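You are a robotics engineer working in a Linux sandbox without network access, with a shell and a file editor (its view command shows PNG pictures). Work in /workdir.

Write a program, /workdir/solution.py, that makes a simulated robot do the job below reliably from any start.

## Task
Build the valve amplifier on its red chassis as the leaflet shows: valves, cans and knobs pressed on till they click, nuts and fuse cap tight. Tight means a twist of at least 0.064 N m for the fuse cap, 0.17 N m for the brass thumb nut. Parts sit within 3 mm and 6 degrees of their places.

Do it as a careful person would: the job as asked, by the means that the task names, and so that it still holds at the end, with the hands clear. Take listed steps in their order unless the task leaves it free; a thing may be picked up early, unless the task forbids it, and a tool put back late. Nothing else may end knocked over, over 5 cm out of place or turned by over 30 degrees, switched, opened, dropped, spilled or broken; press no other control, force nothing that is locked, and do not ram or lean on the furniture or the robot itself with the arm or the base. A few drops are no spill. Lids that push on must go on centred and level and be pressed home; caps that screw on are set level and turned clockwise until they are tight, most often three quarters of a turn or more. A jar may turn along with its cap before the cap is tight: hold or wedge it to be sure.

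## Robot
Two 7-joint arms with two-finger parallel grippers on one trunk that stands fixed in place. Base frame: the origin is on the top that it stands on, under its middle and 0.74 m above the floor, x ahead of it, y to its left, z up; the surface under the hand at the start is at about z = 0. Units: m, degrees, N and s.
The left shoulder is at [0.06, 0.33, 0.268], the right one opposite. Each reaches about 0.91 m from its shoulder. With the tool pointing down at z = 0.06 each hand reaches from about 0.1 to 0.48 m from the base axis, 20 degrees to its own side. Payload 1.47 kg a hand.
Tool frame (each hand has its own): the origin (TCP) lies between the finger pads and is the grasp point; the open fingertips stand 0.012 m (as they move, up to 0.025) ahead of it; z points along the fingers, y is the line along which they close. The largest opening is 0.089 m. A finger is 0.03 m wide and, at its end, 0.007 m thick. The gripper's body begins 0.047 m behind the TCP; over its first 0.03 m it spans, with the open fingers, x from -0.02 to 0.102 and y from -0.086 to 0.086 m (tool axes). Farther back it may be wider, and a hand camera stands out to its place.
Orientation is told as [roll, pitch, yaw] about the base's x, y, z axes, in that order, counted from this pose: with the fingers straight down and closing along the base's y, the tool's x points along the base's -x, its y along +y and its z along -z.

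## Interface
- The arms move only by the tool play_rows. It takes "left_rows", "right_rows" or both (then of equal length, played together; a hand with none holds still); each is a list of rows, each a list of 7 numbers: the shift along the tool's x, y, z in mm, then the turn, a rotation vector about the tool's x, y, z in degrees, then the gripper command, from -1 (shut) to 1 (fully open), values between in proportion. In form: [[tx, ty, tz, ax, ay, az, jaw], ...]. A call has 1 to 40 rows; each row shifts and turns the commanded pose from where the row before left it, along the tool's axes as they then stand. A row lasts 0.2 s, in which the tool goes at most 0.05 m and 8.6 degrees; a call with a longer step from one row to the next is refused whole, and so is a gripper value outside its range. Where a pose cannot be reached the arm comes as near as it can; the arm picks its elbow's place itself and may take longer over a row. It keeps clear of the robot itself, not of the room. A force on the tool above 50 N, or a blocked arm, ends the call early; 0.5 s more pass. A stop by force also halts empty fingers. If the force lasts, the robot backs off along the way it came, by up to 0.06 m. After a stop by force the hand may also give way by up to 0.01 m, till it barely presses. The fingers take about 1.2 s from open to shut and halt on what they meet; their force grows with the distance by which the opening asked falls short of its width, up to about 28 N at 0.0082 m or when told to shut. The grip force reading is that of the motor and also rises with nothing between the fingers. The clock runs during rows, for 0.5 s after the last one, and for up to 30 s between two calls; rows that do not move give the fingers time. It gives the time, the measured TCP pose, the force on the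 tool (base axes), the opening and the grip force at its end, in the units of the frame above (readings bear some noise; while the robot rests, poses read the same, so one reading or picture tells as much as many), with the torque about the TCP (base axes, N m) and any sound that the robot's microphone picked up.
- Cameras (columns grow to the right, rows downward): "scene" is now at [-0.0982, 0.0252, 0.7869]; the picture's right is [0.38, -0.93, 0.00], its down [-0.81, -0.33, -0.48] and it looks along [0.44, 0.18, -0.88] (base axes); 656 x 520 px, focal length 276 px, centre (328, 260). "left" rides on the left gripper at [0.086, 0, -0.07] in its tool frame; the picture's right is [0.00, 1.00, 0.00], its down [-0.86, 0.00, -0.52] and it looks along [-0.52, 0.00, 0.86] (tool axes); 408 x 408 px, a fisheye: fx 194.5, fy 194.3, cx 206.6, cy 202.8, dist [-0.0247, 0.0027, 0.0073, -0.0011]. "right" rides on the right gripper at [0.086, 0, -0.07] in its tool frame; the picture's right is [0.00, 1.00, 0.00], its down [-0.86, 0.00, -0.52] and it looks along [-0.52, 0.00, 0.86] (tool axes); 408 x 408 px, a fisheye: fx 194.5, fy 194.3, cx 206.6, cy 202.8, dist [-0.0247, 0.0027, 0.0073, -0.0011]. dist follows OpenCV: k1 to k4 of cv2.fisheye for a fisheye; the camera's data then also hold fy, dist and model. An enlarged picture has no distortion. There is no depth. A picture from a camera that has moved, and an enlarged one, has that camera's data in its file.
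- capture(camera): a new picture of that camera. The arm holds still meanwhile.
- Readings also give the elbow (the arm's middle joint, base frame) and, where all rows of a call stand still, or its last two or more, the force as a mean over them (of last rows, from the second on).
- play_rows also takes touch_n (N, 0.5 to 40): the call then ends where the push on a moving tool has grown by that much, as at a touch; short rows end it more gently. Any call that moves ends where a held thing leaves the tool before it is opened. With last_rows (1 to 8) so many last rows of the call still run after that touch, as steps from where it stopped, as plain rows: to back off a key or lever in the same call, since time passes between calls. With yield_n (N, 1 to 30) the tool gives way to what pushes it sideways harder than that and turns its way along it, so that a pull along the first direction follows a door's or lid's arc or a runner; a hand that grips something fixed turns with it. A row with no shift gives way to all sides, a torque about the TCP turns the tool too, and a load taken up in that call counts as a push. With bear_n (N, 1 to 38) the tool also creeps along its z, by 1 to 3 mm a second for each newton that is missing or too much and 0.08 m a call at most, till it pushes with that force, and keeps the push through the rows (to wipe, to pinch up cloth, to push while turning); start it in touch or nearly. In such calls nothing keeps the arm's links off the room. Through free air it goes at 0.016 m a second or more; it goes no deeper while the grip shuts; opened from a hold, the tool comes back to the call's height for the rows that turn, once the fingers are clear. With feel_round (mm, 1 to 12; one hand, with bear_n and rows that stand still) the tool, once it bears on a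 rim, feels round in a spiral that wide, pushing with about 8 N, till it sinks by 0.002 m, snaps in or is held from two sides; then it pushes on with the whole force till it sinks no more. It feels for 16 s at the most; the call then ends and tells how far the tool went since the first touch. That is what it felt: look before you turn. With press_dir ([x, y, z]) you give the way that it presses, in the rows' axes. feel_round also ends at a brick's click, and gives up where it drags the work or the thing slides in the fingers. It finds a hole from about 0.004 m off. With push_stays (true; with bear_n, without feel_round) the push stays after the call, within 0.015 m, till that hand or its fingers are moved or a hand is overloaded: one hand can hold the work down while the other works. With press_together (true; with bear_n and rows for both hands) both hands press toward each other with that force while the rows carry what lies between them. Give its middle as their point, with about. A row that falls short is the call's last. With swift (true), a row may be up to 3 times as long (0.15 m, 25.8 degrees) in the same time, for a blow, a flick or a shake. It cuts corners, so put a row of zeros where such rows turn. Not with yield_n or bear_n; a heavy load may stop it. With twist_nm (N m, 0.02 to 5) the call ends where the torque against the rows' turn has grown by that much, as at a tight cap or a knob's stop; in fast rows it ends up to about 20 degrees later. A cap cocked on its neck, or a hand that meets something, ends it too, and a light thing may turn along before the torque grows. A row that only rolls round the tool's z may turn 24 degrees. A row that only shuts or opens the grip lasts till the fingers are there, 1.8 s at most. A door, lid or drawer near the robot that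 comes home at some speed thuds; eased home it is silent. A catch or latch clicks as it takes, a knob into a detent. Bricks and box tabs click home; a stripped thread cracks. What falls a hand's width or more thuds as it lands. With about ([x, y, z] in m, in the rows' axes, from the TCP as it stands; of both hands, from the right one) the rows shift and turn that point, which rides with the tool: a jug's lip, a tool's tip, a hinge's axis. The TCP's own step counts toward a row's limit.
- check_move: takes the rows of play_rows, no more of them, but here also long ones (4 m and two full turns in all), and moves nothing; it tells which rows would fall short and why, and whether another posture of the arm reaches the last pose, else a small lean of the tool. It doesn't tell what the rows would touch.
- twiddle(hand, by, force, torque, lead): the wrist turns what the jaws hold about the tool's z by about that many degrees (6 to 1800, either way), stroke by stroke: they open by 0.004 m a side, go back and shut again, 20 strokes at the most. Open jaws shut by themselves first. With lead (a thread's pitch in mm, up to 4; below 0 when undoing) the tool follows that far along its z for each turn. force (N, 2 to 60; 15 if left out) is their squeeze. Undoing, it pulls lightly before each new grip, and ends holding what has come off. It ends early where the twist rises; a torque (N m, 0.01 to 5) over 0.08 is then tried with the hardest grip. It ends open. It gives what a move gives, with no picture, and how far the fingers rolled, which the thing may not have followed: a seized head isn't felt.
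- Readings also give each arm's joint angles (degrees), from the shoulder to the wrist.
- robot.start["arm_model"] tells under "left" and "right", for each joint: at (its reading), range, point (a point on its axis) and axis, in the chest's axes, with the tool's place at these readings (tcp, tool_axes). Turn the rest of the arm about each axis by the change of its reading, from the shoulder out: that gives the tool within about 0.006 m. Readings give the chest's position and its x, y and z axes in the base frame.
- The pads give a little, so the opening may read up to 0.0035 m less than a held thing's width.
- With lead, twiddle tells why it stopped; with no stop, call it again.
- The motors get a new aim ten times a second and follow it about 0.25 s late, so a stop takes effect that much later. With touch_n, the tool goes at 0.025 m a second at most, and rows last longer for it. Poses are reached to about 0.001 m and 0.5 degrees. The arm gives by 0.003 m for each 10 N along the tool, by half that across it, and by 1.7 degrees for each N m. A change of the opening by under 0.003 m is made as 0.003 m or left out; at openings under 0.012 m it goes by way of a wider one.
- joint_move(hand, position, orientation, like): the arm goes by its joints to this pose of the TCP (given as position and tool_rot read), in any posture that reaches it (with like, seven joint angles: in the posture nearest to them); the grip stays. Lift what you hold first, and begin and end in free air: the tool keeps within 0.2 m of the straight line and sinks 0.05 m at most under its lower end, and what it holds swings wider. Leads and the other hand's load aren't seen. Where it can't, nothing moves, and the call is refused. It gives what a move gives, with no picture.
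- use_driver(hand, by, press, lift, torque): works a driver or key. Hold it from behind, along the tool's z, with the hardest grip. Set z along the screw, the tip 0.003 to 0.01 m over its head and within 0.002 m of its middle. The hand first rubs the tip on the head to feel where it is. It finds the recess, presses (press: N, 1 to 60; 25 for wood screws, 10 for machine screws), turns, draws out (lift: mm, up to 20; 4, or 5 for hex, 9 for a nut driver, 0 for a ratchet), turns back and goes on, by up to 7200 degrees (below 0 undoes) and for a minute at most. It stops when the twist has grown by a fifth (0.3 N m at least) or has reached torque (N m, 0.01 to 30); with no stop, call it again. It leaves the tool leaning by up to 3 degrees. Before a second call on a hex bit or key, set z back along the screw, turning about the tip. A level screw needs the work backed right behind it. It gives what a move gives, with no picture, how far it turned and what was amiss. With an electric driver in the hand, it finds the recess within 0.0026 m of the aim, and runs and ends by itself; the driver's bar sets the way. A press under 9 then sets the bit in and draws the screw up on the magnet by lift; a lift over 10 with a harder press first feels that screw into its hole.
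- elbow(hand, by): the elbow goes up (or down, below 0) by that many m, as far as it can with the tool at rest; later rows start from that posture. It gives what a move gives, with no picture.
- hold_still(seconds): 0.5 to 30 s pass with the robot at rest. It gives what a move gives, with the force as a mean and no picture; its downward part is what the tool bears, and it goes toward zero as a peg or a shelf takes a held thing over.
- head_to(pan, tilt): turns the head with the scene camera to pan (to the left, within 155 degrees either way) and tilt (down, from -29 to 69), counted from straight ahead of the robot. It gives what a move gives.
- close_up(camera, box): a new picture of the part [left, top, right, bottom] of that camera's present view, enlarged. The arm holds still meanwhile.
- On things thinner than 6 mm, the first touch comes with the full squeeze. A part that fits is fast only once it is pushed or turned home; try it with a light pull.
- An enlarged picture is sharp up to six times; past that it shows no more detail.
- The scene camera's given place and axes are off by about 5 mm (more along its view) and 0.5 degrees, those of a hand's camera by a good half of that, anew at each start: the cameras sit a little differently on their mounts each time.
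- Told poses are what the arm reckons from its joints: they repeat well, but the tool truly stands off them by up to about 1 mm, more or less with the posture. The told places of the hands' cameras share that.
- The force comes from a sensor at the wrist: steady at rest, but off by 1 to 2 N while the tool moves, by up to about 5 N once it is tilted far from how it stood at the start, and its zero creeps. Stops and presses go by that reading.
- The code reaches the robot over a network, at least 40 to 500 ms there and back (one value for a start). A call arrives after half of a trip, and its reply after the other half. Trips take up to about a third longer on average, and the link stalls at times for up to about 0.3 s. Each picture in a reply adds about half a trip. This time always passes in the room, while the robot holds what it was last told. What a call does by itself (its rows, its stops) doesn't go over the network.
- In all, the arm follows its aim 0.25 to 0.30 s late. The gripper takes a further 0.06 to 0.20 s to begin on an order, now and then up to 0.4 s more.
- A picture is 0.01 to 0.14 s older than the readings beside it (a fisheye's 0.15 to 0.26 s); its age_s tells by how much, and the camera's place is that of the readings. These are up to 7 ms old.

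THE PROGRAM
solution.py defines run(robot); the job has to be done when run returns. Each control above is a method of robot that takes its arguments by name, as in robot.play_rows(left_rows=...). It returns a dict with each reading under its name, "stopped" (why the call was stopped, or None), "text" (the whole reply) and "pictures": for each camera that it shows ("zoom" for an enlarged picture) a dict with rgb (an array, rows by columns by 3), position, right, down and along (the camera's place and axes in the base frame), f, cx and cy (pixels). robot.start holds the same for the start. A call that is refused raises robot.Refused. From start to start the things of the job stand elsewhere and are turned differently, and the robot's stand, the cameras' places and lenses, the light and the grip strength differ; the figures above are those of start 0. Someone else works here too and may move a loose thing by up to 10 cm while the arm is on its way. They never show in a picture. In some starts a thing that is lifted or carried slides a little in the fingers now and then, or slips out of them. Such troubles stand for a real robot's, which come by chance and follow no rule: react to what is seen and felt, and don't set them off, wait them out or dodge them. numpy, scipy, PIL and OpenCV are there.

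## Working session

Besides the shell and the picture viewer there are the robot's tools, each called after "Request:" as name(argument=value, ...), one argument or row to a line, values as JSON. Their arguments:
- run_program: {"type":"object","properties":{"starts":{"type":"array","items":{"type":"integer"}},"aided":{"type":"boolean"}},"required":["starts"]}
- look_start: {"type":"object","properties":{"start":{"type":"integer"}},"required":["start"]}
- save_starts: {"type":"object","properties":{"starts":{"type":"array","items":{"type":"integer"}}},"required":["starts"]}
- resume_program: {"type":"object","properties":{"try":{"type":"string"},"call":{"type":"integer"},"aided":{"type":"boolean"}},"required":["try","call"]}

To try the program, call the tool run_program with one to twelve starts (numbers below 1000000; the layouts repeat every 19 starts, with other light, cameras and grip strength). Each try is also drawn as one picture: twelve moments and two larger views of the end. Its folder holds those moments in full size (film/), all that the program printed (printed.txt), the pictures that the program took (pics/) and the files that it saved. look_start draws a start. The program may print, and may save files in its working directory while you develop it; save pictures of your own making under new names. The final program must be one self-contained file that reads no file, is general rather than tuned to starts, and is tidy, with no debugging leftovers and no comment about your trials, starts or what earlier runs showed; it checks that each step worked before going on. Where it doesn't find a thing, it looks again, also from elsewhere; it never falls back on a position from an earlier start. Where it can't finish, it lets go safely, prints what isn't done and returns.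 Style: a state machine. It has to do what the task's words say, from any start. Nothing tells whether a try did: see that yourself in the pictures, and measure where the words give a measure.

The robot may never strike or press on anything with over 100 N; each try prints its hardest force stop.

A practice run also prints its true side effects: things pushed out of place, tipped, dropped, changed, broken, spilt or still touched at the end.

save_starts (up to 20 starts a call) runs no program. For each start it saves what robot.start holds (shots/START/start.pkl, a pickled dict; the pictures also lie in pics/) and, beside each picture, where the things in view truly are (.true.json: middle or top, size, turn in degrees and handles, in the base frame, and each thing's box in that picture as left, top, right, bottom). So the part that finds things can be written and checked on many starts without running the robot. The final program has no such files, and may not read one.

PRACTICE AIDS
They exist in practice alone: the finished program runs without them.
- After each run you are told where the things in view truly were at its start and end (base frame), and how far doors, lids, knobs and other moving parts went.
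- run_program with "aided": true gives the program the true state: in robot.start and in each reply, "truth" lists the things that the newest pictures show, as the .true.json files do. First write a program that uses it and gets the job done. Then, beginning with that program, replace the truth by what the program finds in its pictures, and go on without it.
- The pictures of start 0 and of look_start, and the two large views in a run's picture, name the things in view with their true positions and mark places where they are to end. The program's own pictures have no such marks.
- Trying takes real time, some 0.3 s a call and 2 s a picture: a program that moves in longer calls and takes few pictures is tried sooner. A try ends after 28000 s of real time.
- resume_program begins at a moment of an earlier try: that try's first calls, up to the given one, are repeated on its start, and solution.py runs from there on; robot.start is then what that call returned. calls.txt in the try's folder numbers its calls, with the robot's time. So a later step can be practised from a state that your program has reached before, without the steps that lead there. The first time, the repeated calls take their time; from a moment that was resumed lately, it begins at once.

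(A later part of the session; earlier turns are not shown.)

```bash
cd /workdir/dev/src; cat 60_plan.py
```

```text
# ---------------------------------------------------------------------------------------------- planning

TIP = tip_depth(0.025)
PAD_CORNERS = np.array([[x, 0, z] for x in (-PAD_WIDTH / 2, PAD_WIDTH / 2) for z in (TIP - PAD_LENGTH, TIP)])
RELEASE = 0.010                 # how much wider than a part the fingers open to let go of it
PASSING, STANDING, LAYING = 1.5, 5, 9    # the costs of passing a part on, and of putting it down upright or otherwise;
                                         # one unit is a little less room or a poorer grip


@dataclass
class Hold:
    """How a part lies in the fingers, in tool axes. The fields may have a row for each of many holds."""
    kind: Round | Plate
    centre: np.ndarray
    axis: np.ndarray
    width: np.ndarray
    cost: np.ndarray

    def __getitem__(self, rows):
        return Hold(self.kind, *(np.asarray(values)[rows] for values in (self.centre, self.axis, self.width, self.cost)))

    def tool_pose(self, centre, axes):
        """The tool's pose that gives the part this centre and these axes."""
        R = axes @ np.swapaxes(frame(self.axis, np.cross([0, 1, 0], self.axis) + 1e-3 * UP), -1, -2)
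        return centre - (R @ self.centre[..., None])[..., 0], R

    def aimed(self, R, target):
        """The tool's pose nearest to the given axes that puts the part where the target is."""
        axis = R @ self.axis
        across = np.cross(axis, target.axis * np.sign(axis @ target.axis))
        R = rotation(unit(across) * np.degrees(np.arcsin(np.linalg.norm(across)))) @ R
        return target.centre - R @ self.centre, R

    def part(self, p, R):
        return Part(self.kind, p + R @ self.centre, R @ self.axis)

    def skin(self):
        return Part(self.kind, self.centre, self.axis).skin(0.006)

    def as_taken(self, part, p, R):
        """This hold, as it comes out when the fingers close on the part at this pose and square it up."""
        if abs(self.axis[1]) > 0.5:
            return replace(self, centre=(part.centre - p) @ R * [1, 0, 1])
        axis = unit(part.axis @ R * [1, 0, 1])
        return replace(self, centre=(part.centre - p) @ R * [1, 0, 1], axis=axis * np.sign(axis @ self.axis))

    def slipped(self, change):
        """This hold after the part slid along the tool's z and x (mm) and tipped between the pads (degrees)."""
        along, across, tip = np.moveaxis(change[..., None], -2, 0)
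        turn = Rotation.from_rotvec(tip * [0, 1, 0], degrees=True)
        pivot = self.centre + self.axis * np.clip(self.pad_span(), -self.kind.length / 2, self.kind.length / 2).mean()
        centre = self.centre + (along * UP + across * [1, 0, 0]) * MM
        return replace(self, centre=pivot + turn.apply(centre - pivot), axis=turn.apply(self.axis))

    def toll(self, change):
        """How much better a change must fit a picture to be believed. One picture tells little of depth and tilt,
        and a part slides most readily along the fingers or along itself."""
        z, x, tip = change.T
        askew = np.minimum(np.abs(x), np.abs(x * self.axis[2] - z * self.axis[0]) + 0.2 * np.abs(x))
        return 0.01 * np.hypot(x, z) + 0.08 * askew + 0.02 * np.abs(tip) + 0.09 * marked(change)

    def pad_span(self):
        """From where to where the pads reach along the part's axis."""
        along = np.sum((PAD_CORNERS - self.centre[..., None, :]) * self.axis[..., None, :], -1)
        return along.min(-1), along.max(-1)


def marked(change):
    """Whether a change in a hold is greater than the camera's own errors could make it seem."""
    z, x, tip = change.T
    return (np.hypot(x, z) > 2.2) | (np.abs(tip) > 4)


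@cache
def holds_of(kind):
    """The ways of holding a kind of part, each with a cost for how little of the pads it uses."""
    if kind is GUARD:
        x, depth = grid(np.arange(-0.04, 0.041, 0.02), np.array([0.008, 0.006, 0.004, 0.002]))
        centres = np.c_[x, 0 * x, tip_depth(2 * kind.radius) - depth]
        return Hold(kind, centres, np.tile([1.0, 0, 0], (len(x), 1)), 0 * x + 2 * kind.radius, 30 * np.abs(x) + 0.004 / depth)
    reach, step = kind.length / 2, np.clip(kind.length / 12, 0.0015, 0.005)
    angle, along, beside = grid(np.radians(np.arange(0, 360, 15)), np.arange(-reach - 0.012, reach + 0.012, step),
                                np.arange(-4, 5) * (0.003 if kind.radius > 0.005 else 0.002))
    axes = np.c_[np.sin(angle), 0 * angle, -np.cos(angle)]
    centres = TIP * UP - along[:, None] * axes - beside[:, None] * np.cross([0, 1, 0], axes)
    heights = np.arange(0.25 * MM - reach, reach, 0.5 * MM)
    x, _, z = np.moveaxis(centres[:, None] + heights[:, None] * axes[:, None], -1, 0)
    inside = np.minimum(PAD_WIDTH / 2 - np.abs(x), np.minimum(TIP - z, z - TIP + PAD_LENGTH))
    radii = kind.radius_at(heights) * (inside > 0)
    widths = 2 * radii.max(1)
    touching = (inside > 0) & (radii > widths[:, None] / 2 - 0.6 * MM)
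    margin, contact = (inside * touching).max(1) + 1e-9, touching.sum(1) * 0.5 * MM + 1e-9
    off_centre = (x * touching).sum(1) * 0.5 * MM / contact
    costs = 0.5 * (0.004 / margin) ** 2 + 0.5 * (0.005 / contact) ** 2 + 0.3 * (off_centre / 0.01) ** 2 + 3 * np.abs(centres[:, 0])
    rows = (widths > 1.7 * kind.radius) & (costs < 2.5) & (z.min(1) - kind.radius * np.abs(axes[:, 0]) > -0.034)
    depths, flat = np.arange(-5, 8, 3) * MM, kind.radius_at([0.3 * MM - reach, reach - 0.3 * MM]).min()
    x, depth = grid(np.arange(-3, 4) * 0.003, depths[(depths > 0) | (flat + depths > 0.008)])
    by_the_ends = (np.c_[x, 0 * x, tip_depth(kind.length) - depth], np.tile([0.0, 1, 0], (len(x), 1)), 0 * x + kind.length,
                   1 + 50 * np.abs(x) + 80 * kind.radius * np.exp(-depth / 0.006))
    return Hold(kind, *(np.concatenate([some[rows], more]) for some, more in zip((centres, axes, widths, costs), by_the_ends)))


def attitudes(part):
    """All the axes of a part that come to the same."""
    if part.kind is GUARD:
        return frame(np.array([part.axis, -part.axis]), UP)
    return frame(part.axis, UP + [1e-3, 0, 0]) @ rotation(np.arange(0, 360, 10.0)[:, None] * UP)


def crowding(gap, enough):
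    return np.where(gap < 0.5 * MM, np.inf, 2 * np.maximum(0, 1 - gap / enough) ** 2)


def leaning(R, most=52):
    lean = angle_between(R[..., 2], -UP)
    return np.where(lean > most, np.inf, (lean / 45) ** 2)


class Planner:
    """Chooses hands, holds and poses for one step of the leaflet; without a step, for putting a part aside."""

    def __init__(self, rig, bench, mover, kind, step=None):
        self.rig, self.bench, self.mover, self.step = rig, bench, mover, step
        self.holds = holds_of(kind)
        self.tried_picks = []
        self.leeway = 0.0   # how far the fingers may seem to cut into things, once there has been no other way
        self.untakeable = {hand: np.full(len(self.holds.cost), step is None) for hand in OTHER}
        self.fitting_costs = {hand: self.costs_of_fitting(hand) if step else self.holds.cost + np.inf for hand in OTHER}

    def needs_tuck(self, hand):
        """Whether the part's place is so close to the other arm's foot that that arm has to be tucked in."""
        return hand == "right" and np.linalg.norm(self.bench.chassis.at([*self.step.site, 0]) - self.rig.arms["left"].foot) < 0.21

    def round_place(self, hand):
        """What a hand has to keep clear of at the part's place."""
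        return self.mover.obstacles(hand, self.step, self.needs_tuck(hand))

    def strain(self, hand, p, R, openings, solids):
        """The cost of coming straight down to each pose: a long reach, joints near their limits, little room."""
        arm, cost = self.rig.arms[hand], np.full(len(p), np.inf)
        flat = [solid for solid in solids if solid.half[1] > 0.05 and solid.half[2] < 0.01]
        others = [solid for solid in solids if not any(solid is one for one in flat)]
        for opening in np.unique(openings):
            rows = np.flatnonzero(openings == opening)
            points = np.vstack([hand_points(opening), finger_points(max(opening - RELEASE, 0))])
            gap = np.full(len(rows), 0.006)
            for lift in (0, 0.015, 0.035, 0.06):
                gap = np.minimum(gap, gaps(points, p[rows] + lift * UP, R[rows], others, 0.006) + self.leeway)
                rows, gap = rows[gap > 0.5 * MM], gap[gap > 0.5 * MM]
            cost[rows] = crowding(gap, 0.006) + crowding(room(points, p[rows], R[rows], flat, 0.003) + self.leeway, 0.003) / 2
        rows = np.isfinite(cost)
        cost[rows] += shortfall(arm.solve(p[rows], R[rows])[1]) + (np.linalg.norm(p[rows] - arm.foot, axis=1) / 0.7) ** 4
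        return cost

    def fitting_options(self, hand, holds):
        """For each of the holds and each way round, the tool's pose with the part at its place, and the cost."""
        target = self.bench.seated(self.step)
        axes = attitudes(target)
        index, way = grid(np.arange(len(holds.cost)), np.arange(len(axes)))
        p, R = holds[index].tool_pose(target.centre, axes[way])
        cost = 2 * np.sqrt(leaning(R))
        rows = np.flatnonzero(np.isfinite(cost))
        cost[rows] += self.strain(hand, p[rows], R[rows], holds.width[index[rows]] + RELEASE, self.round_place(hand))
        return p, R, cost

    def costs_of_fitting(self, hand):
        """The cost of fitting the part from each hold; only those that are square to the pads are gone into."""
        holds = self.holds
        beside = np.abs(np.cross(holds.centre - TIP * UP, holds.axis)[:, 1])
        upright = holds.axis[:, 2] < -0.99
        likely = np.where(upright, np.isin(np.rint(beside / MM), (0, 6)), (beside < 0.004) & (holds.axis[:, 2] < -0.7))
        rows = np.flatnonzero(likely & (holds.cost < 1.5) | (holds.kind is GUARD))
        costs = np.full(len(holds.cost), np.inf)
        costs[rows] = self.fitting_options(hand, holds[rows])[2].reshape(len(rows), -1).min(1)
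        return costs + holds.cost

    def rule_out(self, hand, hold):
        """Remembers that the hand could not get to the place with a hold at this angle."""
        self.fitting_costs[hand][angle_between(self.holds.axis, hold.axis) < 8] = np.inf

    def rule_out_passing(self, hand, hold):
        """Remembers that the other hand found no way to take the part over at the angle that seemed best."""
        best = self.passing_costs(hand, hold[None]).argmin()
        self.untakeable[OTHER[hand]] |= angle_between(self.holds.axis, self.holds.axis[best]) < 8

    def fittings(self, hand, hold):
        """The cost of fitting the part as the hand holds it, and the poses in which to try it, the best first."""
        if np.isinf(self.fitting_costs[hand][angle_between(self.holds.axis, hold.axis) < 8]).all():
            return np.inf, []
        p, R, cost = self.fitting_options(hand, hold[None])
        cost += angle_between(R[:, :, 0], self.rig.pose(hand)[1][:, 0]) / 1500
        hover = p + self.step.hover * UP
        cost += 0.8 * self.bench.hides(hover + R @ hold.centre, hover + R @ self.rig.cameras[hand].place)
        return cost.min(), [(p[i], R[i]) for i, _ in itertools.islice(best_of(cost, p, R, lambda rows: 0), 8)]

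    def has_room(self, hand, hold, pose):
        openings = np.array([hold.width + RELEASE])
        return np.isfinite(self.strain(hand, *stacked([pose]), openings, self.round_place(hand))[0])

    def putting_costs(self, holds):
        """The cost of putting the part down from each hold, and of fitting it from the best hold after that."""
        best = min(10, *(costs.min() for costs in self.fitting_costs.values()))
        return holds.cost + best + np.where(holds.axis[..., 2] < -0.6, STANDING, LAYING)

    def onward_costs(self, hand):
        """For each hold, the cost of fitting the part from it or of putting it down for a better one."""
        return np.minimum(self.fitting_costs[hand], self.putting_costs(self.holds))

    def passing_costs(self, hand, holds):
        """For each of the hand's holds and each of the other hand's, the cost of passing the part on, and of what follows."""
        space = self.holds.pad_span()[0] - holds.pad_span()[1][:, None]
        cost = self.holds.cost + self.onward_costs(OTHER[hand]) + np.clip(0.006 - space, 0, None) * 60
        cost[:, self.untakeable[OTHER[hand]] | (self.holds.axis[:, 2] > -0.6)] = np.inf
        awkward = PASSING + 0.4 * (holds.axis[:, :1] > 0.5)
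        return np.where((space > 0) & (holds.axis[:, 2:] > -0.15) & (np.abs(holds.axis[:, 1:2]) < 0.5), cost + awkward, np.inf)

    def picks(self, part):
        """Yields ways to pick the part up, as (hand, hold, opening, pose), the best with what follows first."""
        holds, axes = self.holds, attitudes(part)
        index, way = grid(np.arange(len(holds.cost)), np.arange(len(axes)))
        p, R = holds[index].tool_pose(part.centre, axes[way])
        rows = np.isfinite(leaning(R)) & (placed(PAD_CORNERS, p, R)[..., 2].min(1) > -0.01)
        index, p, R = index[rows], p[rows], R[rows]
        _, first, alike = np.unique(R.round(3).reshape(-1, 9) + 0, axis=0, return_index=True, return_inverse=True)
        cost = holds.cost[index] + 0.7 * leaning(R)
        for tried_p, tried_R in self.tried_picks:
            cost += 1.5 * ((np.linalg.norm(p - tried_p, axis=1) < 0.01) & (np.abs(np.abs(R) - np.abs(tried_R)).max((1, 2)) < 0.3))
        options = []
        for hand, arm in self.rig.arms.items():
            onward = np.minimum(self.onward_costs(hand), self.passing_costs(hand, holds).min(1))
            in_reach = arm.solve(np.tile(part.centre, (len(first), 1)), R[first])[1][alike] > -10
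            onward += 0.4 * (hand != nearer_hand(part.centre))
            for play, toll in ((0.016, 0), (0.008, 0.3)):
                options.append((np.full(len(p), hand), np.minimum(holds.width[index] + play, FULL_OPENING), index, p, R,
                                np.where(in_reach, cost + onward[index] + toll, np.inf)))
        hands, openings, index, p, R, cost = map(np.concatenate, zip(*options))
        solids = {hand: self.mover.obstacles(hand, part) for hand in OTHER}

        def strain(rows):
            extra = np.zeros(len(rows))
            for hand in np.unique(hands[rows]):
                own = rows[hands[rows] == hand]
                extra[hands[rows] == hand] = self.strain(hand, p[own], R[own], openings[own], solids[hand])
            return extra

        for i, _ in best_of(cost, p, R, strain):
            yield str(hands[i]), holds[index[i]], openings[i], (p[i], R[i])

    def handovers(self, hand, hold):
        """Yields the other hand's hold and both hands' poses for passing the part on in the air, the best first."""
        costs = self.passing_costs(hand, hold[None])[0]
        taker, other = self.holds[costs.argmin()], OTHER[hand]
        points = {hand: hand_points(hold.width + RELEASE), other: hand_points(taker.width + 0.024)}
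        own = cKDTree(placed(points[hand], *hold.tool_pose(np.zeros(3), np.eye(3))))
        turns = [turn for turn in (90, 270, 0, 180) if own.query(
            placed(points[other], *taker.tool_pose(np.zeros(3), rotation(turn * UP)))[np.abs(points[other][:, 2]) > 0.026])[0].min() > 0.008]
        y, swing, rise, roll, turn = grid([-0.06, 0.03], [-30, 0, 30], [0, 20, 45, 70], np.arange(0, 360, 15.0), turns)
        toward = heading(np.sign(self.rig.arms[other].foot[1]) * 90 + swing)
        axis = toward * np.cos(np.radians(rise))[:, None] + UP * np.sin(np.radians(rise))[:, None]
        axes = frame(axis) @ rotation(roll[:, None] * UP)
        centres = np.c_[np.interp(rise, [0, 45], [0.35, 0.31]), y, 0.25 + 0 * y]
        poses = {hand: hold.tool_pose(centres, axes), other: taker.tool_pose(centres, axes @ rotation(turn[:, None] * UP))}
        cost = 0.5 * (turn % 180 == 0) + np.abs(swing) / 150 + sum(0.2 * leaning(R, 100) for _, R in poses.values())
        solids = self.bench.solids()

        def strain(rows):
            return sum(shortfall(self.rig.arms[who].solve(p[rows], R[rows])[1] / 2)
                       + crowding(room(points[who], p[rows], R[rows], solids, 0.03) - 0.01, 0.02) for who, (p, R) in poses.items())

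        for i, _ in best_of(cost, *poses[hand], strain):
            yield taker, {who: (p[i], R[i]) for who, (p, R) in poses.items()}

    def resting_places(self, hand, hold):
        """Yields poses in which to set the part down on the bench or on a mat, where both hands can get at it if may be."""
        kind, solids = hold.kind, self.mover.obstacles(hand)
        x, y = grid(np.arange(0.16, 0.5, 0.02), np.arange(-0.3, 0.7, 0.02))
        spots = np.c_[x, y, 0 * x]
        mats = [board.solids()[0] for board in self.bench.boards.values() if board.kind is not LEAD_BOARD]
        from_edges = np.array([replace(mat, half=mat.half + UP).distance(spots) for mat in mats] + [x + 1])
        spots[:, 2] = BOARD * (from_edges.min(0) < 0)
        others = [solid for solid in solids if not any(np.array_equal(solid.centre, mat.centre) for mat in mats)]
        free = np.minimum(clearance(spots + 0.004 * UP, others), np.abs(from_edges).min(0)) - np.hypot(kind.length / 2, kind.radius)
        worth = np.where(free > 0.015, np.minimum(free, 0.05) * 40, -np.inf)
        for who, arm in self.rig.arms.items():
            ease = arm.solve(spots, pointing_down(bearing(spots - arm.foot)))[1]
            worth -= np.minimum(shortfall(ease / 2), 5 + 9 * (who == hand)) + (np.linalg.norm(spots - arm.foot, axis=1) / 0.6) ** 4
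            worth -= 15 * np.maximum(0, 0.27 - np.linalg.norm(spots - arm.foot, axis=1))
        rests = [(UP, 0), (-UP, 4)] * (kind is not GUARD) + [(heading(way), 3) for way in np.arange(0, 360, 45.0)]
        options = []
        for spot, (axis, toll) in itertools.product(np.argsort(-worth)[:40:4], rests):
            centre = spots[spot] - kind.underside(axis[None])[..., 2].min() * UP
            p, R = hold.tool_pose(centre, attitudes(Part(kind, centre, axis)))
            options.append((p, R, toll - worth[spot] + leaning(R, 60)))
        p, R, cost = map(np.concatenate, zip(*options))
        openings = np.full(len(p), min(hold.width + RELEASE, FULL_OPENING))
        for i, _ in best_of(cost, p, R, lambda rows: self.strain(hand, p[rows] + 0.002 * UP, R[rows], openings[rows], solids)):
            yield p[i], R[i]

    def strokes(self):
        """Yields (hand, hold, first pose, angle) of the longest turns that a hand can give the screwed part, the best first."""
        part = self.bench.seated(self.step)
        part.centre -= self.step.thread * MM * UP
        axes = frame(UP, heading(np.arange(0, -720, -5.0)))
        options = []
        for hand, lean in itertools.product(OTHER, range(-75, 76, 15)):
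            axis = rotation([0, lean, 0]) @ -UP
            hold = Hold(part.kind, TIP * UP - (part.kind.length / 2 - 0.0085) * axis, axis, 2 * part.kind.radius, 0)
            p, R = hold.tool_pose(part.centre, axes)
            openings = np.full(72, hold.width + RELEASE)
            strain = np.tile(self.strain(hand, p[:72], R[:72], openings, self.round_place(hand)), 2)
            for first, count in itertools.product(range(72), (3, 4, 6, 8, 10, 12, 16, 20, 24, 30, 36, 44, 52, 60)):
                cost = strain[first:first + count + 1].max() + 6 / np.sqrt(count) + abs(lean) / 22
                options += [(cost, (hand, lean), first, count, hold, (p[first], R[first]))] if np.isfinite(cost) else []
        tried = []
        for _, way, first, count, hold, pose in sorted(options, key=lambda option: option[0]):
            alike = [(start - first) % 72 + span <= count for other, start, span in tried if other == way]
            if len(alike) < 3 and not any(alike):
                tried.append((way, first, count))
                yield way[0], hold, pose, 5.0 * count
```

```bash
cd /workdir/dev/src; cat 70_job.py
```

```text
# ---------------------------------------------------------------------------------------------- the state machine

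class State(Enum):
    """Each state is carried out by the method of Job that has its name, which gives the next state."""
    SURVEY = auto()
    CHOOSE = auto()
    SEARCH = auto()
    INSPECT = auto()
    PICK = auto()
    CLEAR_WAY = auto()
    DECIDE = auto()
    PASS_OVER = auto()
    PUT_DOWN = auto()
    FIT = auto()
    TIGHTEN = auto()
    RECOVER = auto()
    FINISH = auto()
    DONE = auto()


PATIENCE = 14   # setbacks in one step before the job is given up
SURVEYED = (RECTIFIER, POWER_VALVE, SMALL_VALVE, CAN, GUARD, NUT, CAP, KNOB)


class Job:
    def __init__(self, robot):
        self.rig = Rig(robot)
        self.bench = Bench(self.rig.arms.values())
        self.mover = Mover(self.rig, self.bench)
        self.eyes = Eyes(self.rig, self.bench, self.mover)
        self.to_do = list(LEAFLET)
        self.surveyed = False
        self.setbacks = 0             # in this step
        self.misses = 0               # tries at fitting the part since it was picked up
        self.planner = None
        self.part = None              # the loose part that is being gone for
        self.hand = self.hold = None  # who holds it, and how
        self.last_seen = None         # where a part went missing
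        self.places = []              # where a missing part is yet to be looked for

    def run(self):
        state = State.SURVEY
        while state is not State.DONE:
            try:
                state = getattr(self, state.name.lower())()
            except (Setback, ValueError, cv2.error) as setback:
                self.setbacks += 1
                print(f"{self.to_do[0].name if self.to_do else 'finish'}: {setback}")
                state = State.RECOVER if self.setbacks < PATIENCE + 4 else State.DONE
        print("Not done: " + ", ".join(step.name for step in self.to_do) if self.to_do else "The amplifier is built.")

    # ------------------------------------------------------------------ holding and letting go

    def take(self, hand, hold):
        self.hand, self.hold = hand, hold
        self.mover.load[hand] = hold.skin()

    def grips(self, hand, width):
        return -0.005 < self.rig.opening(hand) - width < 0.003

    def check_grip(self):
        if not self.grips(self.hand, self.hold.width):
            raise Setback("the part left the fingers")

    def look_at_hold(self):
        """Checks the grip and how the part lies in it. Gives the distance by which the part has slid."""
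        self.check_grip()
        before = self.hold.centre
        self.take(self.hand, self.eyes.check_hold(self.hand, self.hold))
        return np.linalg.norm(self.hold.centre - before)

    def let_go(self):
        self.rig.grip(self.hand, min(self.hold.width + RELEASE, FULL_OPENING))
        self.mover.load[self.hand], self.hold = NO_POINTS, None

    def step_done(self):
        self.to_do.pop(0)
        self.setbacks, self.planner, self.last_seen, self.places, self.bench.strictness = 0, None, None, [], 1
        return State.CHOOSE

    # ------------------------------------------------------------------ finding

    def survey(self):
        sightings = [self.eyes.find_chassis()]
        for side in SIDES:
            self.eyes.calibrate(nearer_hand(side), sightings)
            self.eyes.survey(side, 0.22, SURVEYED)
        self.bench.loose += self.bench.in_stands(FUSE)
        self.surveyed, self.setbacks = True, 0
        return State.CHOOSE

    def choose(self):
        if not self.to_do:
            return State.FINISH
        step = self.to_do[0]
        if self.planner is None or self.planner.step is not step:
            self.planner = Planner(self.rig, self.bench, self.mover, step.kind, step)
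        if step in self.bench.fitted:
            return State.TIGHTEN
        self.part = max((part for part in self.bench.loose if part.kind is step.kind), key=lambda part: part.score, default=None)
        return State.INSPECT if self.part else State.SEARCH

    def search(self):
        """Looks for a missing part in one more place: near where it was last, then all over, from new sides each time."""
        bench, kind = self.bench, self.to_do[0].kind
        if not self.places:
            if self.last_seen is None:
                bench.mistaken, bench.strictness = [], max(0.7, bench.strictness - 0.1)
            deck = bench.chassis.at([0, 0, DECK])
            self.places = [(side, 0.22, False) for side in (*SIDES, MIDDLE)] + [(deck, 0.15, True)]
            if self.last_seen is not None:
                self.places.sort(key=lambda place: np.linalg.norm((place[0] - self.last_seen)[:2]))
                self.places.insert(0, (self.last_seen * [1, 1, 0], 0.13, False))
            self.places += [(place, 0.22, False) for place in OUTSKIRTS]
            self.last_seen = None
        middle, half, on_deck = self.places.pop(0)
        self.eyes.survey(middle, half, [kind], 60 * self.setbacks, on_deck)
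        if not self.places and not any(part.kind is kind for part in bench.loose):
            raise Setback(f"no {kind.name} was found")
        return State.CHOOSE

    def inspect(self):
        seen = self.eyes.inspect(self.part)
        if seen is None:
            self.last_seen = self.part.centre
            return State.CHOOSE
        moved, self.part = np.linalg.norm(seen.centre - self.part.centre), seen
        return State.PICK if moved < 0.015 else State.INSPECT

    # ------------------------------------------------------------------ handling

    def pick(self):
        rig, part = self.rig, self.part
        for hand, hold, opening, pose in itertools.islice(self.planner.picks(part), 8):
            rig.jaws[hand] = opening
            hover = lifted(pose, part.skin()[:, 2].max() + 0.012 - placed(finger_points(opening), *pose)[:, 2].min())
            if self.mover.go(hand, hover, [pose, lifted(pose, 0.05)]):
                break
        else:
            return State.CLEAR_WAY
        self.planner.tried_picks.append(pose)
        if short := self.mover.feel_way(hand, pose):
            if short > 0.003:
                raise Setback("the fingers met something on their way to the part")
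            rig.shift(hand, MM * UP)
        rig.grip(hand, 0)
        if not self.grips(hand, hold.width):
            raise Setback("the fingers did not close on the part as they should")
        self.bench.loose.remove(part)
        self.misses = 0
        self.take(hand, hold.as_taken(part, *rig.pose(hand)))
        rig.shift(hand, 0.05 * UP)
        self.check_grip()
        return State.DECIDE

    def clear_way(self):
        """Goes for the neighbour that keeps the fingers from the part, to use it or to put it aside."""
        bench, skin = self.bench, self.part.skin()
        everything = bench.loose
        for other in sorted(everything, key=lambda other: other.distance(skin).min()):
            if other is not self.part and other.distance(skin).min() < 0.05:
                bench.loose = [part for part in everything if part is not other]
                helps = any(self.planner.picks(self.part))
                bench.loose = everything
                if helps and self.setbacks < PATIENCE:
                    if other.kind is not self.part.kind:
                        self.planner = Planner(self.rig, bench, self.mover, other.kind)
                    self.part, self.setbacks = other, self.setbacks + 1
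                    return State.INSPECT
        self.part.score, self.planner.leeway = self.part.kind.sure, min(self.planner.leeway + MM, 0.003)
        raise Setback(f"the fingers cannot get at the {self.part.kind.name}")

    def decide(self):
        fitting = self.planner.fittings(self.hand, self.hold)[0]
        passing = self.planner.passing_costs(self.hand, self.hold[None]).min()
        if min(fitting, passing) > self.planner.putting_costs(self.hold) or self.misses >= 3 or self.setbacks >= PATIENCE:
            return State.PUT_DOWN
        return State.FIT if fitting <= passing else State.PASS_OVER

    def pass_over(self):
        """The other hand takes the part by its top, so that it can hold it upright."""
        rig, giver, taker = self.rig, self.hand, OTHER[self.hand]
        for hold, poses in itertools.islice(self.planner.handovers(giver, self.hold), 8):
            rig.jaws[taker] = hold.width + 0.024
            axis = poses[giver][1] @ self.hold.axis
            waiting = poses[taker][0] + 0.07 * axis, poses[taker][1]
            if (self.mover.go(giver, poses[giver], [drawn_back(poses[giver], 0.06)])
                    and self.mover.go(taker, waiting, [poses[taker]], meeting=True)):
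                break
        else:
            self.planner.rule_out_passing(giver, self.hold)
            raise Setback("the hands found no way to meet")
        slid = self.look_at_hold()
        if slid > 0.007 or slid > 0.002 and hold.pad_span()[0] < self.hold.pad_span()[1] + 0.001:
            raise Setback("the part has slid in the fingers")
        part = self.hold.part(*rig.pose(giver))
        p, R = hold.aimed(poses[taker][1], part)
        rig.move(taker, p + (hold.kind.length / 2 - hold.pad_span()[0] + 0.008) * part.axis, R)
        if short := self.mover.feel_way(taker, (p, R)):
            if short > 0.004:
                raise Setback("the second hand met something on its way to the part")
            rig.shift(taker, MM * part.axis)
        rig.grip(taker, 0)
        if not self.grips(taker, hold.width):
            raise Setback("the second hand did not get hold of the part")
        self.let_go()
        self.take(taker, hold.as_taken(part, *rig.pose(taker)))
        rig.move(giver, *drawn_back(rig.pose(giver), 0.06))
        self.check_grip()
        return State.DECIDE

    def put_down(self):
        rig, hand = self.rig, self.hand
        for pose in itertools.islice(self.planner.resting_places(hand, self.hold), 12):
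            if self.mover.go(hand, lifted(pose, 0.03), [pose]):
                break
        else:
            raise Setback("found nowhere to put the part down")
        self.check_grip()
        self.mover.feel_way(hand, lifted(pose, -0.008))
        self.bench.loose.append(replace(self.hold.part(*rig.pose(hand)), score=self.hold.kind.sure + 1))
        self.let_go()
        rig.shift(hand, 0.05 * UP)
        self.setbacks += 1
        return State.CHOOSE if self.setbacks < PATIENCE else State.FINISH

    # ------------------------------------------------------------------ fitting

    def fit(self):
        rig, hand, step = self.rig, self.hand, self.planner.step
        self.eyes.check_chassis(hand)
        self.make_room(hand)
        pose = self.reach_place()
        slid = self.look_at_hold()
        pose = self.hold.aimed(pose[1], self.bench.seated(step))
        if slid > 0.003 and not self.planner.has_room(hand, self.hold, pose):
            raise Setback("the part has slid in the fingers")
        self.mover.feel_way(hand, lifted(pose, step.hover - 0.016))
        self.misses += 1
        if not step.clicks:
            self.press(3, [rig.row(hand)] * int(step.hover / 0.003))
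        if step.clicks or self.above_seat() > 0.003:
            self.press(step.push, [rig.row(hand)] * 3, feel_round=4 if self.misses == 1 else 5)
        if step.kind is GUARD:
            self.swing_onto_studs()
        if not (self.clicks_home() if step.clicks else self.seated()):
            raise Setback("the part did not go home")
        self.bench.fitted.append(step)
        self.let_go()
        rig.shift(hand, 0.05 * UP)
        return State.TIGHTEN if step.twist else self.step_done()

    def reach_place(self):
        """Takes the part to just over its place, if need be by way of the parking place. Gives the tool's pose for the seat."""
        hand = self.hand
        for _ in range(2):
            for pose in self.planner.fittings(hand, self.hold)[1]:
                if self.mover.go(hand, lifted(pose, self.planner.step.hover), [lifted(pose, -0.003)]):
                    return pose
            self.mover.park(hand)
        self.planner.rule_out(hand, self.hold)
        raise Setback(f"the {hand} hand cannot get to the place")

    def make_room(self, hand):
        if self.planner.needs_tuck(hand):
            self.mover.tuck(OTHER[hand])

    def press(self, force, rows, **options):
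        down = [float(v) for v in -UP @ self.rig.pose(self.hand)[1]]
        return self.rig.play({self.hand: rows}, bear_n=force, press_dir=down, **options)

    def above_seat(self):
        return self.hold.part(*self.rig.pose(self.hand)).centre[2] - self.planner.step.seat * MM

    def clicks_home(self):
        """Without a click, a part that is nearly home is pressed harder and then tried with a light pull."""
        rig = self.rig
        if not rig.told("snap") and self.above_seat() < 0.007:
            self.press(38, [rig.row(self.hand)] * 10)
            return rig.told("snap") or self.seated() and bool(rig.shift(self.hand, 0.004 * UP, touch_n=4))
        return rig.told("snap")

    def seated(self):
        """Whether the held part is in its seat, as the hand feels or, as it may have slid, as the camera sees."""
        self.check_grip()
        seat = self.planner.step.seat
        return self.sits(self.hold, seat) or self.sits(self.eyes.check_hold(self.hand, self.hold), seat)

    def sits(self, hold, height):
        """Whether a part that is held so stands straight in its place, at this height in mm."""
        part, seated = hold.part(*self.rig.pose(self.hand)), self.bench.seated(self.planner.step)
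        return (abs(part.centre[2] - height * MM) < 0.0035 and np.linalg.norm((part.centre - seated.centre)[:2]) < 0.006
                and abs(part.axis @ seated.axis) > 0.98)

    def swing_onto_studs(self):
        """With one end on its stud, the guard is swung to and fro about it till the other end drops too."""
        for post in POSTS:
            if self.above_seat() > 0.003:
                self.swing(self.bench.chassis.at([*post, 0]), 0.2 * np.r_[1:4, 4:-5:-1, -2, 0], self.planner.step.push)

    def swing(self, pivot, angles, force, **options):
        return self.press(force, self.rig.rows(self.hand, swung(self.rig.pose(self.hand), pivot, angles)), **options)

    def reach_for_turning(self):
        """Puts open fingers round the part. Gives their hold on it, and where and how long their strokes are."""
        rig = self.rig
        self.eyes.check_chassis(self.hand)
        for hand, hold, start, angle in itertools.islice(self.planner.strokes(), 30):
            self.make_room(hand)
            rig.jaws[hand] = hold.width + RELEASE
            if self.mover.go(hand, lifted(start, 0.025), swung(start, hold.part(*start).centre, np.linspace(0, angle, 4))):
                self.hand = hand
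                if self.mover.feel_way(hand, start) > 0.003:
                    raise Setback("the fingers met something on their way to the part")
                return hold, start, angle
        raise Setback("no hand can get at the part to turn it")

    def tighten(self):
        """Turns the part clockwise stroke by stroke, bearing lightly on it, till it is felt to stand the twist."""
        hold, start, angle = self.reach_for_turning()
        rig, hand, step = self.rig, self.hand, self.planner.step
        stiff, tight, total = False, False, 0
        while not tight and total < 3600:
            slack = self.twist(hold)
            rig.grip(hand, 0)
            if not self.grips(hand, hold.width):
                self.bench.fitted.remove(step)
                self.last_seen = rig.pose(hand)[0]
                raise Setback("the part is not in its place")
            if stiff:
                stiff, tight = False, self.winds_up(hold, min(angle, 30), slack + step.twist)
            else:
                angles = np.linspace(0, angle, int(angle / 8.3) + 2)[1:]
                stiff = self.swing(hold.part(*rig.pose(hand)).centre, angles, 4, twist_nm=step.twist)
            if not tight:
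                start, turned = self.swing_back(hold, start, 22 if angle > 100 else 8)
                total += max(turned, 10)
        self.hold = hold
        home = tight and self.sits(self.eyes.check_hold(hand, hold), step.seat - step.thread)
        self.let_go()
        rig.shift(hand, 0.04 * UP)
        if not home:
            raise Setback("the part is not screwed home")
        return self.step_done()

    def twist(self, hold):
        """The torque that the wrist reads about the axis of a part that is held so."""
        rig, R = self.rig, self.rig.pose(self.hand)[1]
        return (rig.torque(self.hand) @ R - np.cross(hold.centre, rig.force(self.hand) @ R)) @ hold.axis

    def winds_up(self, hold, angle, twist):
        """Turns on by little steps, for the angle at most. Tells whether the part then stands the twist at rest."""
        for _ in range(int(angle / 1.5)):
            pose = self.rig.pose(self.hand)
            self.rig.follow({self.hand: swung(pose, hold.part(*pose).centre, [1.5] * 3)})
            if self.twist(hold) > twist:
                return True
        return False

    def swing_back(self, hold, start, pace):
        """Opens the fingers and takes them back to the start of a stroke, which is moved along their closing line
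        to where the part has drawn them. Gives that start, and the angle of the stroke."""
        rig, hand = self.rig, self.hand
        p, R = rig.pose(hand)
        start = start[0] + R[:, 1] * ((hold.part(p, R).centre - hold.part(*start).centre) @ R[:, 1]), start[1]
        turned = (bearing(start[1][:, 1]) - bearing(R[:, 1]) + 10) % 360 - 10
        rig.grip(hand, hold.width + RELEASE)
        angles = np.linspace(0, -turned, int(abs(turned) / pace) + 2)[1:]
        rig.follow({hand: swung(rig.pose(hand), hold.part(*rig.pose(hand)).centre, angles)}, swift=True)
        rig.move(hand, *start)
        return start, turned

    # ------------------------------------------------------------------ troubles, and the end

    def recover(self):
        """Frees both hands, and goes on from how things stand."""
        rig = self.rig
        if self.hold is not None and not self.grips(self.hand, self.hold.width):
            self.last_seen, self.places = rig.pose(self.hand)[0], []
            self.let_go()
        for hand in sorted(OTHER, key=lambda hand: hand == self.hand):
            if not self.mover.parked(hand):
                self.mover.back_off(hand)
        if self.surveyed and self.bench.lost and self.setbacks < PATIENCE:
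            self.eyes.find_chassis()
        if self.hold is not None:
            self.look_at_hold()
            return State.DECIDE
        if self.setbacks >= PATIENCE or not self.to_do:
            return State.FINISH
        return State.CHOOSE if self.surveyed else State.SURVEY

    def finish(self):
        for hand in OTHER:
            self.mover.park(hand)
        return State.DONE


def run(robot):
    Job(robot).run()
```

```bash
cd /workdir/dev/src; cat 55_eyes.py 40_bench.py
```

```text
# ---------------------------------------------------------------------------------------------- looking round

SIDES = (np.array([0.25, -0.12, 0]), np.array([0.29, 0.5, 0]))
MIDDLE = np.array([0.28, 0.22, 0])
OUTSKIRTS = (np.array([0.25, -0.45, 0]), np.array([0.28, 0.8, 0]), np.array([0.1, 0.0, 0]))


def corners(middle, half):
    return middle + half * np.array([[-1, -1, 0], [-1, 1, 0], [1, -1, 0], [1, 1, 0]])


def nearer_hand(point):
    return "left" if point[1] > 0.17 else "right"


class Eyes:
    """Keeps the picture of the bench up to date by looking at it with the hand cameras."""

    def __init__(self, rig, bench, mover):
        self.rig, self.bench, self.mover = rig, bench, mover

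    def view(self, hand, middle, half, on_deck=False):
        """A view of a level square, less what the robot, the leaflet and the amplifier hide of it."""
        rig, bench = self.rig, self.bench
        tiles = corners(middle, half / 2) if half > 0.15 else [middle]
        pictures = [rig.photograph(hand, corners(tile, half / np.sqrt(len(tiles)) + 0.005)) for tile in tiles]
        view = View(pictures, rig.cameras[hand], middle, half, np.clip(half / 200, 0.0003, 0.0007))
        for points in (*np.split(finger_points(rig.opening(hand)), 2), BODY_POINTS[BODY_POINTS[:, 0] < 0.04]):
            view.hide(placed(points, *rig.pose(hand)))
        arms = rig.arms[hand].links(rig.joints(hand))[:2] + rig.arms[OTHER[hand]].links(rig.joints(OTHER[hand]))
        for solid in bench.tall_solids() + [replace(link, half=link.half * [0.8, 0.8, 1]) for link in arms]:
            points = solid.surface(0.02)
            view.hide(points if solid is bench.leaflet else points[points[:, 2] > (DECK + (1 if on_deck else -1)) * MM])
        return view

    def views(self, middle, half, azimuth, slant, distance, on_deck=False):
        """Two views of a level square from opposite sides."""
        hand, views = nearer_hand(middle), []
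        marks = np.vstack([middle, corners(middle, 0.6 * half)])
        if (self.rig.pose(hand)[0] - middle) @ heading(azimuth) < 0:
            azimuth += 180
        for side in (azimuth, azimuth + 180):
            self.mover.look_at(hand, marks, side, slant, distance, side if half > 0.15 else None)
            views.append(self.view(hand, middle, half, on_deck))
        if half > 0.15:
            self.rig.cameras[hand].wood = np.mean([view.wood for view in views], 0)
        return views

    def survey(self, middle, half, kinds, azimuth=0, on_deck=False):
        """Finds the parts of these kinds on a square of the bench, or of the chassis's deck."""
        views = self.views(middle, half, azimuth, 16 if half > 0.15 else 24, max(2 * half, 0.27), on_deck)
        if half > 0.15 and not on_deck:
            self.bench.note_boards(Patch(views, middle, half))
        self.bench.note_parts(self.bench.patch(views, middle, half, on_deck), kinds)

    def inspect(self, part):
        """A close look at both ends of a part. Gives the part as it is seen then, or None if it is not there."""
        half, on_deck = part.kind.length / 2 + 0.025, self.bench.on_deck(part.centre)
        across_arm = bearing(part.centre - self.rig.arms[nearer_hand(part.centre)].foot) + 90
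        azimuth = bearing(part.axis) if abs(part.axis[2]) < 0.8 and part.kind is not GUARD else across_arm
        views = self.views(part.centre, min(half, 0.15), azimuth, 28, max(0.22, 2 * half), on_deck)
        patch = self.bench.patch(views, part.centre, half, on_deck)
        return self.bench.note_again(part, map(patch.settled, patch.candidates(part.kind, [part])))

    def find_chassis(self):
        """Looks for the red chassis from high up, and for the leaflet behind it; its dials tell how it is turned."""
        rig, bench = self.rig, self.bench
        bench.lost = True
        for middle, azimuth in itertools.product((MIDDLE, *SIDES), (180, 90)):
            hand = next((who for who in OTHER if len(self.mover.load[who])), "left" if middle[1] > 0.3 else "right")
            self.mover.look_at(hand, corners(middle, 0.1), azimuth, 15, 0.475, azimuth)
            ahead = middle + [0.05, 0, 0]
            view = View([rig.photograph(hand, corners(ahead + 0.04 * UP, 0.21))], rig.cameras[hand], ahead, 0.36, 0.001)
            bench.leaflet = bench.leaflet or find_leaflet(view)
            if bench.leaflet:
                view.hide(bench.leaflet.surface(0.05))
            for _, (x, y, _), yaw in Patch([view], middle, 0.2).rectangles("red", 0.27, 0.17, DECK * MM)[:2]:
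                guess = Chassis(x, y, yaw)
                if len(self.mover.load[hand]):
                    self.face_dials(hand, guess)
                sighting = self.sighting(hand, guess, np.arange(-6, 7, 2))
                if len(sighting[2]) >= 2:
                    chassis, miss = fit_chassis(guess, [sighting], rig.cameras, False)
                    if miss < 0.002:
                        bench.chassis, bench.lost = chassis, False
                        return sighting
        raise Setback("the chassis was not found")

    def sighting(self, hand, chassis, turns=(0,)):
        picture = self.rig.photograph(hand, chassis.dial_strip())
        return hand, picture, find_dials(picture, self.rig.cameras[hand].error, chassis, turns)

    def face_dials(self, hand, chassis):
        self.mover.look_at(hand, chassis.dial_marks(), chassis.yaw - 90, 12, 0.26, strict=16, field=40)

    def calibrate(self, hand, sightings):
        """Sees the dials from three sides, which tells where the camera truly sits on the hand."""
        marks = self.bench.chassis.dial_marks()
        outward = bearing(marks.mean(0) - self.rig.arms[hand].foot)
        for turn, slant, distance in ((-100, 5, 0.25), (0, 18, 0.33), (100, 5, 0.25)):
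            self.mover.look_at(hand, marks, outward + turn, slant, distance, outward + turn)
            sightings.append(self.sighting(hand, self.bench.chassis))
        if sum(len(dials) for _, _, dials in sightings[-3:]) < 6:
            raise Setback("the dials did not show")
        self.bench.chassis, miss = fit_chassis(self.bench.chassis, sightings, self.rig.cameras, True)
        if miss > 0.003:
            raise Setback("the chassis was moved while it was being measured")

    def check_chassis(self, hand):
        """Takes a new look at the dials, as the chassis stands loose."""
        bench = self.bench
        for _ in range(2):
            self.face_dials(hand, bench.chassis)
            sighting = self.sighting(hand, bench.chassis, (0, -2, 2))
            if len(sighting[2]) >= 2:
                seen, miss = fit_chassis(bench.chassis, [sighting], self.rig.cameras, False)
                if miss < 0.001:
                    bench.chassis, bench.lost = bench.chassis.updated(seen), False
                    return
            self.find_chassis()
        raise Setback("the dials did not show")

    def check_hold(self, hand, hold):
        """How the part lies in the fingers now, as the hand's own camera sees it; it may have slid or tipped."""
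        (p, R), camera, kind = self.rig.pose(hand), self.rig.cameras[hand], hold.kind
        centre, eye = p + R @ hold.centre, p + R @ camera.place
        if self.bench.hides(centre, eye):
            return hold
        half, axes = min(kind.length / 2 + kind.radius / 2, 0.045) + 0.012, frame(eye - centre, R[:, 1])
        view = View([self.rig.photograph(hand, corners(0, half) @ axes.T + centre)], camera, centre, half, half / 200, axes)
        changes = np.zeros((1, 3))
        for blur, step, counts, keep in ((1, 1, (8, 6, 3), 8), (0.5, 0.4, (2, 2, 2), 3), (0.3, 0.15, (2, 2, 2), 1)):
            around = np.stack(grid(*(np.arange(-count, count + 1) for count in counts)), 1) * step * [1.4, 1.4, 4]
            changes = (changes[:, None] + around).reshape(-1, 3)
            tried = hold.slipped(changes)
            scores = agreement(kind, p + tried.centre @ R.T, tried.axis @ R.T, [view], blur * MM, 0) - hold.toll(changes)
            changes = changes[np.argsort(-scores)[:keep]]
        return hold.slipped(changes[0]) if scores.max() > 0.26 and marked(changes[0]) else hold
# ---------------------------------------------------------------------------------------------- the job

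@dataclass(frozen=True, eq=False)
class Step:
    """One part to be fitted. Heights are those of the part's centre, in mm."""
    name: str
    kind: Round | Plate
    site: tuple         # on the chassis
    entry: float        # the greatest height at which the part can meet something
    seat: float         # its height when it is home, or for a screwed part when its thread starts
    push: float         # N
    clicks: bool = False
    twist: float = 0.0  # N m, with a margin over what counts as tight
    thread: float = 0.0  # how far it goes down as it is screwed on

    @property
    def hover(self):
        """How far above its seat the part is held for a last look, in metres."""
        return (self.entry - self.seat + 20) * MM


LEAFLET = (Step("rectifier", RECTIFIER, (0, 55.5), 92, 82, 28, clicks=True),
           Step("first power valve", POWER_VALVE, (24.5, -5), 98, 88, 28, clicks=True),
           Step("second power valve", POWER_VALVE, (78, -5), 98, 88, 28, clicks=True),
           Step("first small valve", SMALL_VALVE, (-80, -5), 83, 75, 28, clicks=True),
           Step("second small valve", SMALL_VALVE, (-35, -5), 83, 75, 28, clicks=True),
           Step("first can", CAN, (-80, -5), 137, 77, 28, clicks=True),
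           Step("second can", CAN, (-35, -5), 137, 77, 28, clicks=True),
           Step("guard", GUARD, (0, -5), 156, 138, 6),
           Step("first nut", NUT, POSTS[0], 160, 154, 5, twist=0.25, thread=6),
           Step("second nut", NUT, POSTS[1], 160, 154, 5, twist=0.25, thread=6),
           Step("fuse", FUSE, (90, -58), 74, 61, 3),
           Step("fuse cap", CAP, (90, -58), 93, 69, 5, twist=0.12, thread=3),
           Step("middle knob", KNOB, DIALS[1], 70, 58, 32, clicks=True),
           Step("left knob", KNOB, DIALS[0], 70, 58, 32, clicks=True),
           Step("right knob", KNOB, DIALS[2], 70, 58, 32, clicks=True))

BACK_WALL = box([0.75, 0, 0.5], [0.3, 3, 1])
SHELF = box([0.65, 0, 0.8], [0.4, 3, 0.4])   # it overhangs the back of the bench


class Bench:
    """What is known to stand on the bench."""

    def __init__(self, arms):
        self.columns = [rod([0, 0, 0], [0, 0, 0.04], 0.06), MAST, *(arm.column() for arm in arms)]
        self.chassis = self.leaflet = self.cloth = None
        self.lost = True     # whether the chassis has yet to be found, or found again
        self.boards = {}
        self.loose = []
        self.mistaken = []   # parts that a close look did not bear out
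        self.strictness = 1  # the share of the usual agreement that is asked of a part; less for one that stays missing
        self.fitted = []     # the steps whose parts stand in their places

    def seated(self, step):
        axis = heading(self.chassis.yaw) if step.kind is GUARD else UP
        return Part(step.kind, self.chassis.at([*step.site, step.seat]), axis)

    def needed(self, kind):
        return sum(step.kind is kind for step in LEAFLET if step not in self.fitted)

    def tall_solids(self, but=None):
        """The robot's columns, the leaflet and the amplifier; room for them all over if they are yet to be found."""
        solids = [*self.columns, self.leaflet or box([0.6, 0.19, 0.135], [0.28, 0.5, 0.27])]
        if self.lost:
            return solids + [box([0.3, 0.2, 0.08], [0.4, 0.7, 0.16])]
        fitted = [self.seated(step) for step in self.fitted if step is not but]
        return solids + self.chassis.solids() + [solid for part in fitted for solid in part.solids()]

    def solids(self, but=None):
        """Everything, but for one loose part or the part of one step."""
        things = [*self.boards.values(), *(part for part in self.loose if part is not but)]
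        return [BACK_WALL, SHELF, *self.tall_solids(but), *(solid for thing in things for solid in thing.solids()),
                *filter(None, [self.cloth])]

    def hides(self, centre, eye):
        """Whether the amplifier is in the way from an eye to a part."""
        return clearance(np.linspace(eye, centre, 40, axis=-2)[..., :30, :], self.tall_solids()).min(-1) < 0.001

    def in_stands(self, kind):
        """The places on the boards in which a part of the kind may have been left standing."""
        board, stands, foot = {FUSE: (VALVE_BOARD, slice(0, 1), 0.009), RECTIFIER: (VALVE_BOARD, slice(1, 4), 0.011),
                               POWER_VALVE: (VALVE_BOARD, slice(1, 4), 0.011),
                               SMALL_VALVE: (CAN_BOARD, slice(0, 2), 0.013)}.get(kind, (None, None, None))
        if board not in self.boards:
            return []
        return [Part(kind, stand.centre * [1, 1, 0] + (foot + kind.length / 2) * UP, UP, kind.sure)
                for stand in self.boards[board].solids()[1:][stands]]

    def note_boards(self, patch):
        self.cloth = patch.cloth() or self.cloth
        for kind in BOARDS:
            board = patch.candidates(kind)[0]
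            if board.score > kind.sure:
                self.boards[kind] = Part(kind, board.centre * [1, 1, 0] + BOARD / 2 * UP, heading(bearing(board.axis)))

    def on_deck(self, point):
        return self.chassis.solids()[0].distance(point * [1, 1, 0] + 0.02 * UP) < 0

    def patch(self, views, middle, half, on_deck=False):
        body, *fixtures = self.chassis.solids()
        if on_deck:
            return Patch(views, middle, half, [body], fixtures[:2] + self.columns)
        boards = [solid for board in self.boards.values() for solid in board.solids() if solid.half[1] > 0.05]
        return Patch(views, middle, half, boards, [body] + self.columns)

    def believes(self, part):
        return part.score >= self.strictness * part.kind.sure

    def note_parts(self, patch, kinds):
        """Replaces what is known of these kinds in a patch of the bench by what it shows."""
        found = []
        for kind in kinds:
            expected = [part for part in self.loose + self.in_stands(kind) if part.kind is kind and patch.holds(part)]
            found += patch.candidates(kind, expected)
        found = [part for part in found if not any(part.kind is other.kind and overlap(part, other) for other in self.mistaken)]
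        kept = [part for part in self.loose if not (part.kind in kinds and patch.holds(part))]
        self.loose = []
        for part in sorted(found + kept, key=lambda part: part.kind.sure - part.score):
            alike = sum(other.kind is part.kind and other not in kept for other in self.loose)
            if (self.believes(part) and (part in kept or alike < self.needed(part.kind))
                    and not any(overlap(part, other) for other in self.loose)):
                self.loose.append(part)

    def note_again(self, part, found):
        """Replaces a part by the best of those that a close look found near it, and gives that; or None."""
        self.loose = [other for other in self.loose if other is not part]
        for seen in found:
            if self.believes(seen) and (overlap(seen, part) or not any(overlap(seen, other) for other in self.loose)):
                self.loose.append(seen)
                return seen
        self.mistaken.append(part)
        return None


def overlap(a, b):
    """Whether two parts take up the same room, so that they cannot both be there."""
    def core(part):
        return part.centre + np.linspace(-0.4, 0.4, 9)[:, None] * part.kind.length * part.axis

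    return min(a.distance(core(b)).min(), b.distance(core(a)).min()) < 0.002
```

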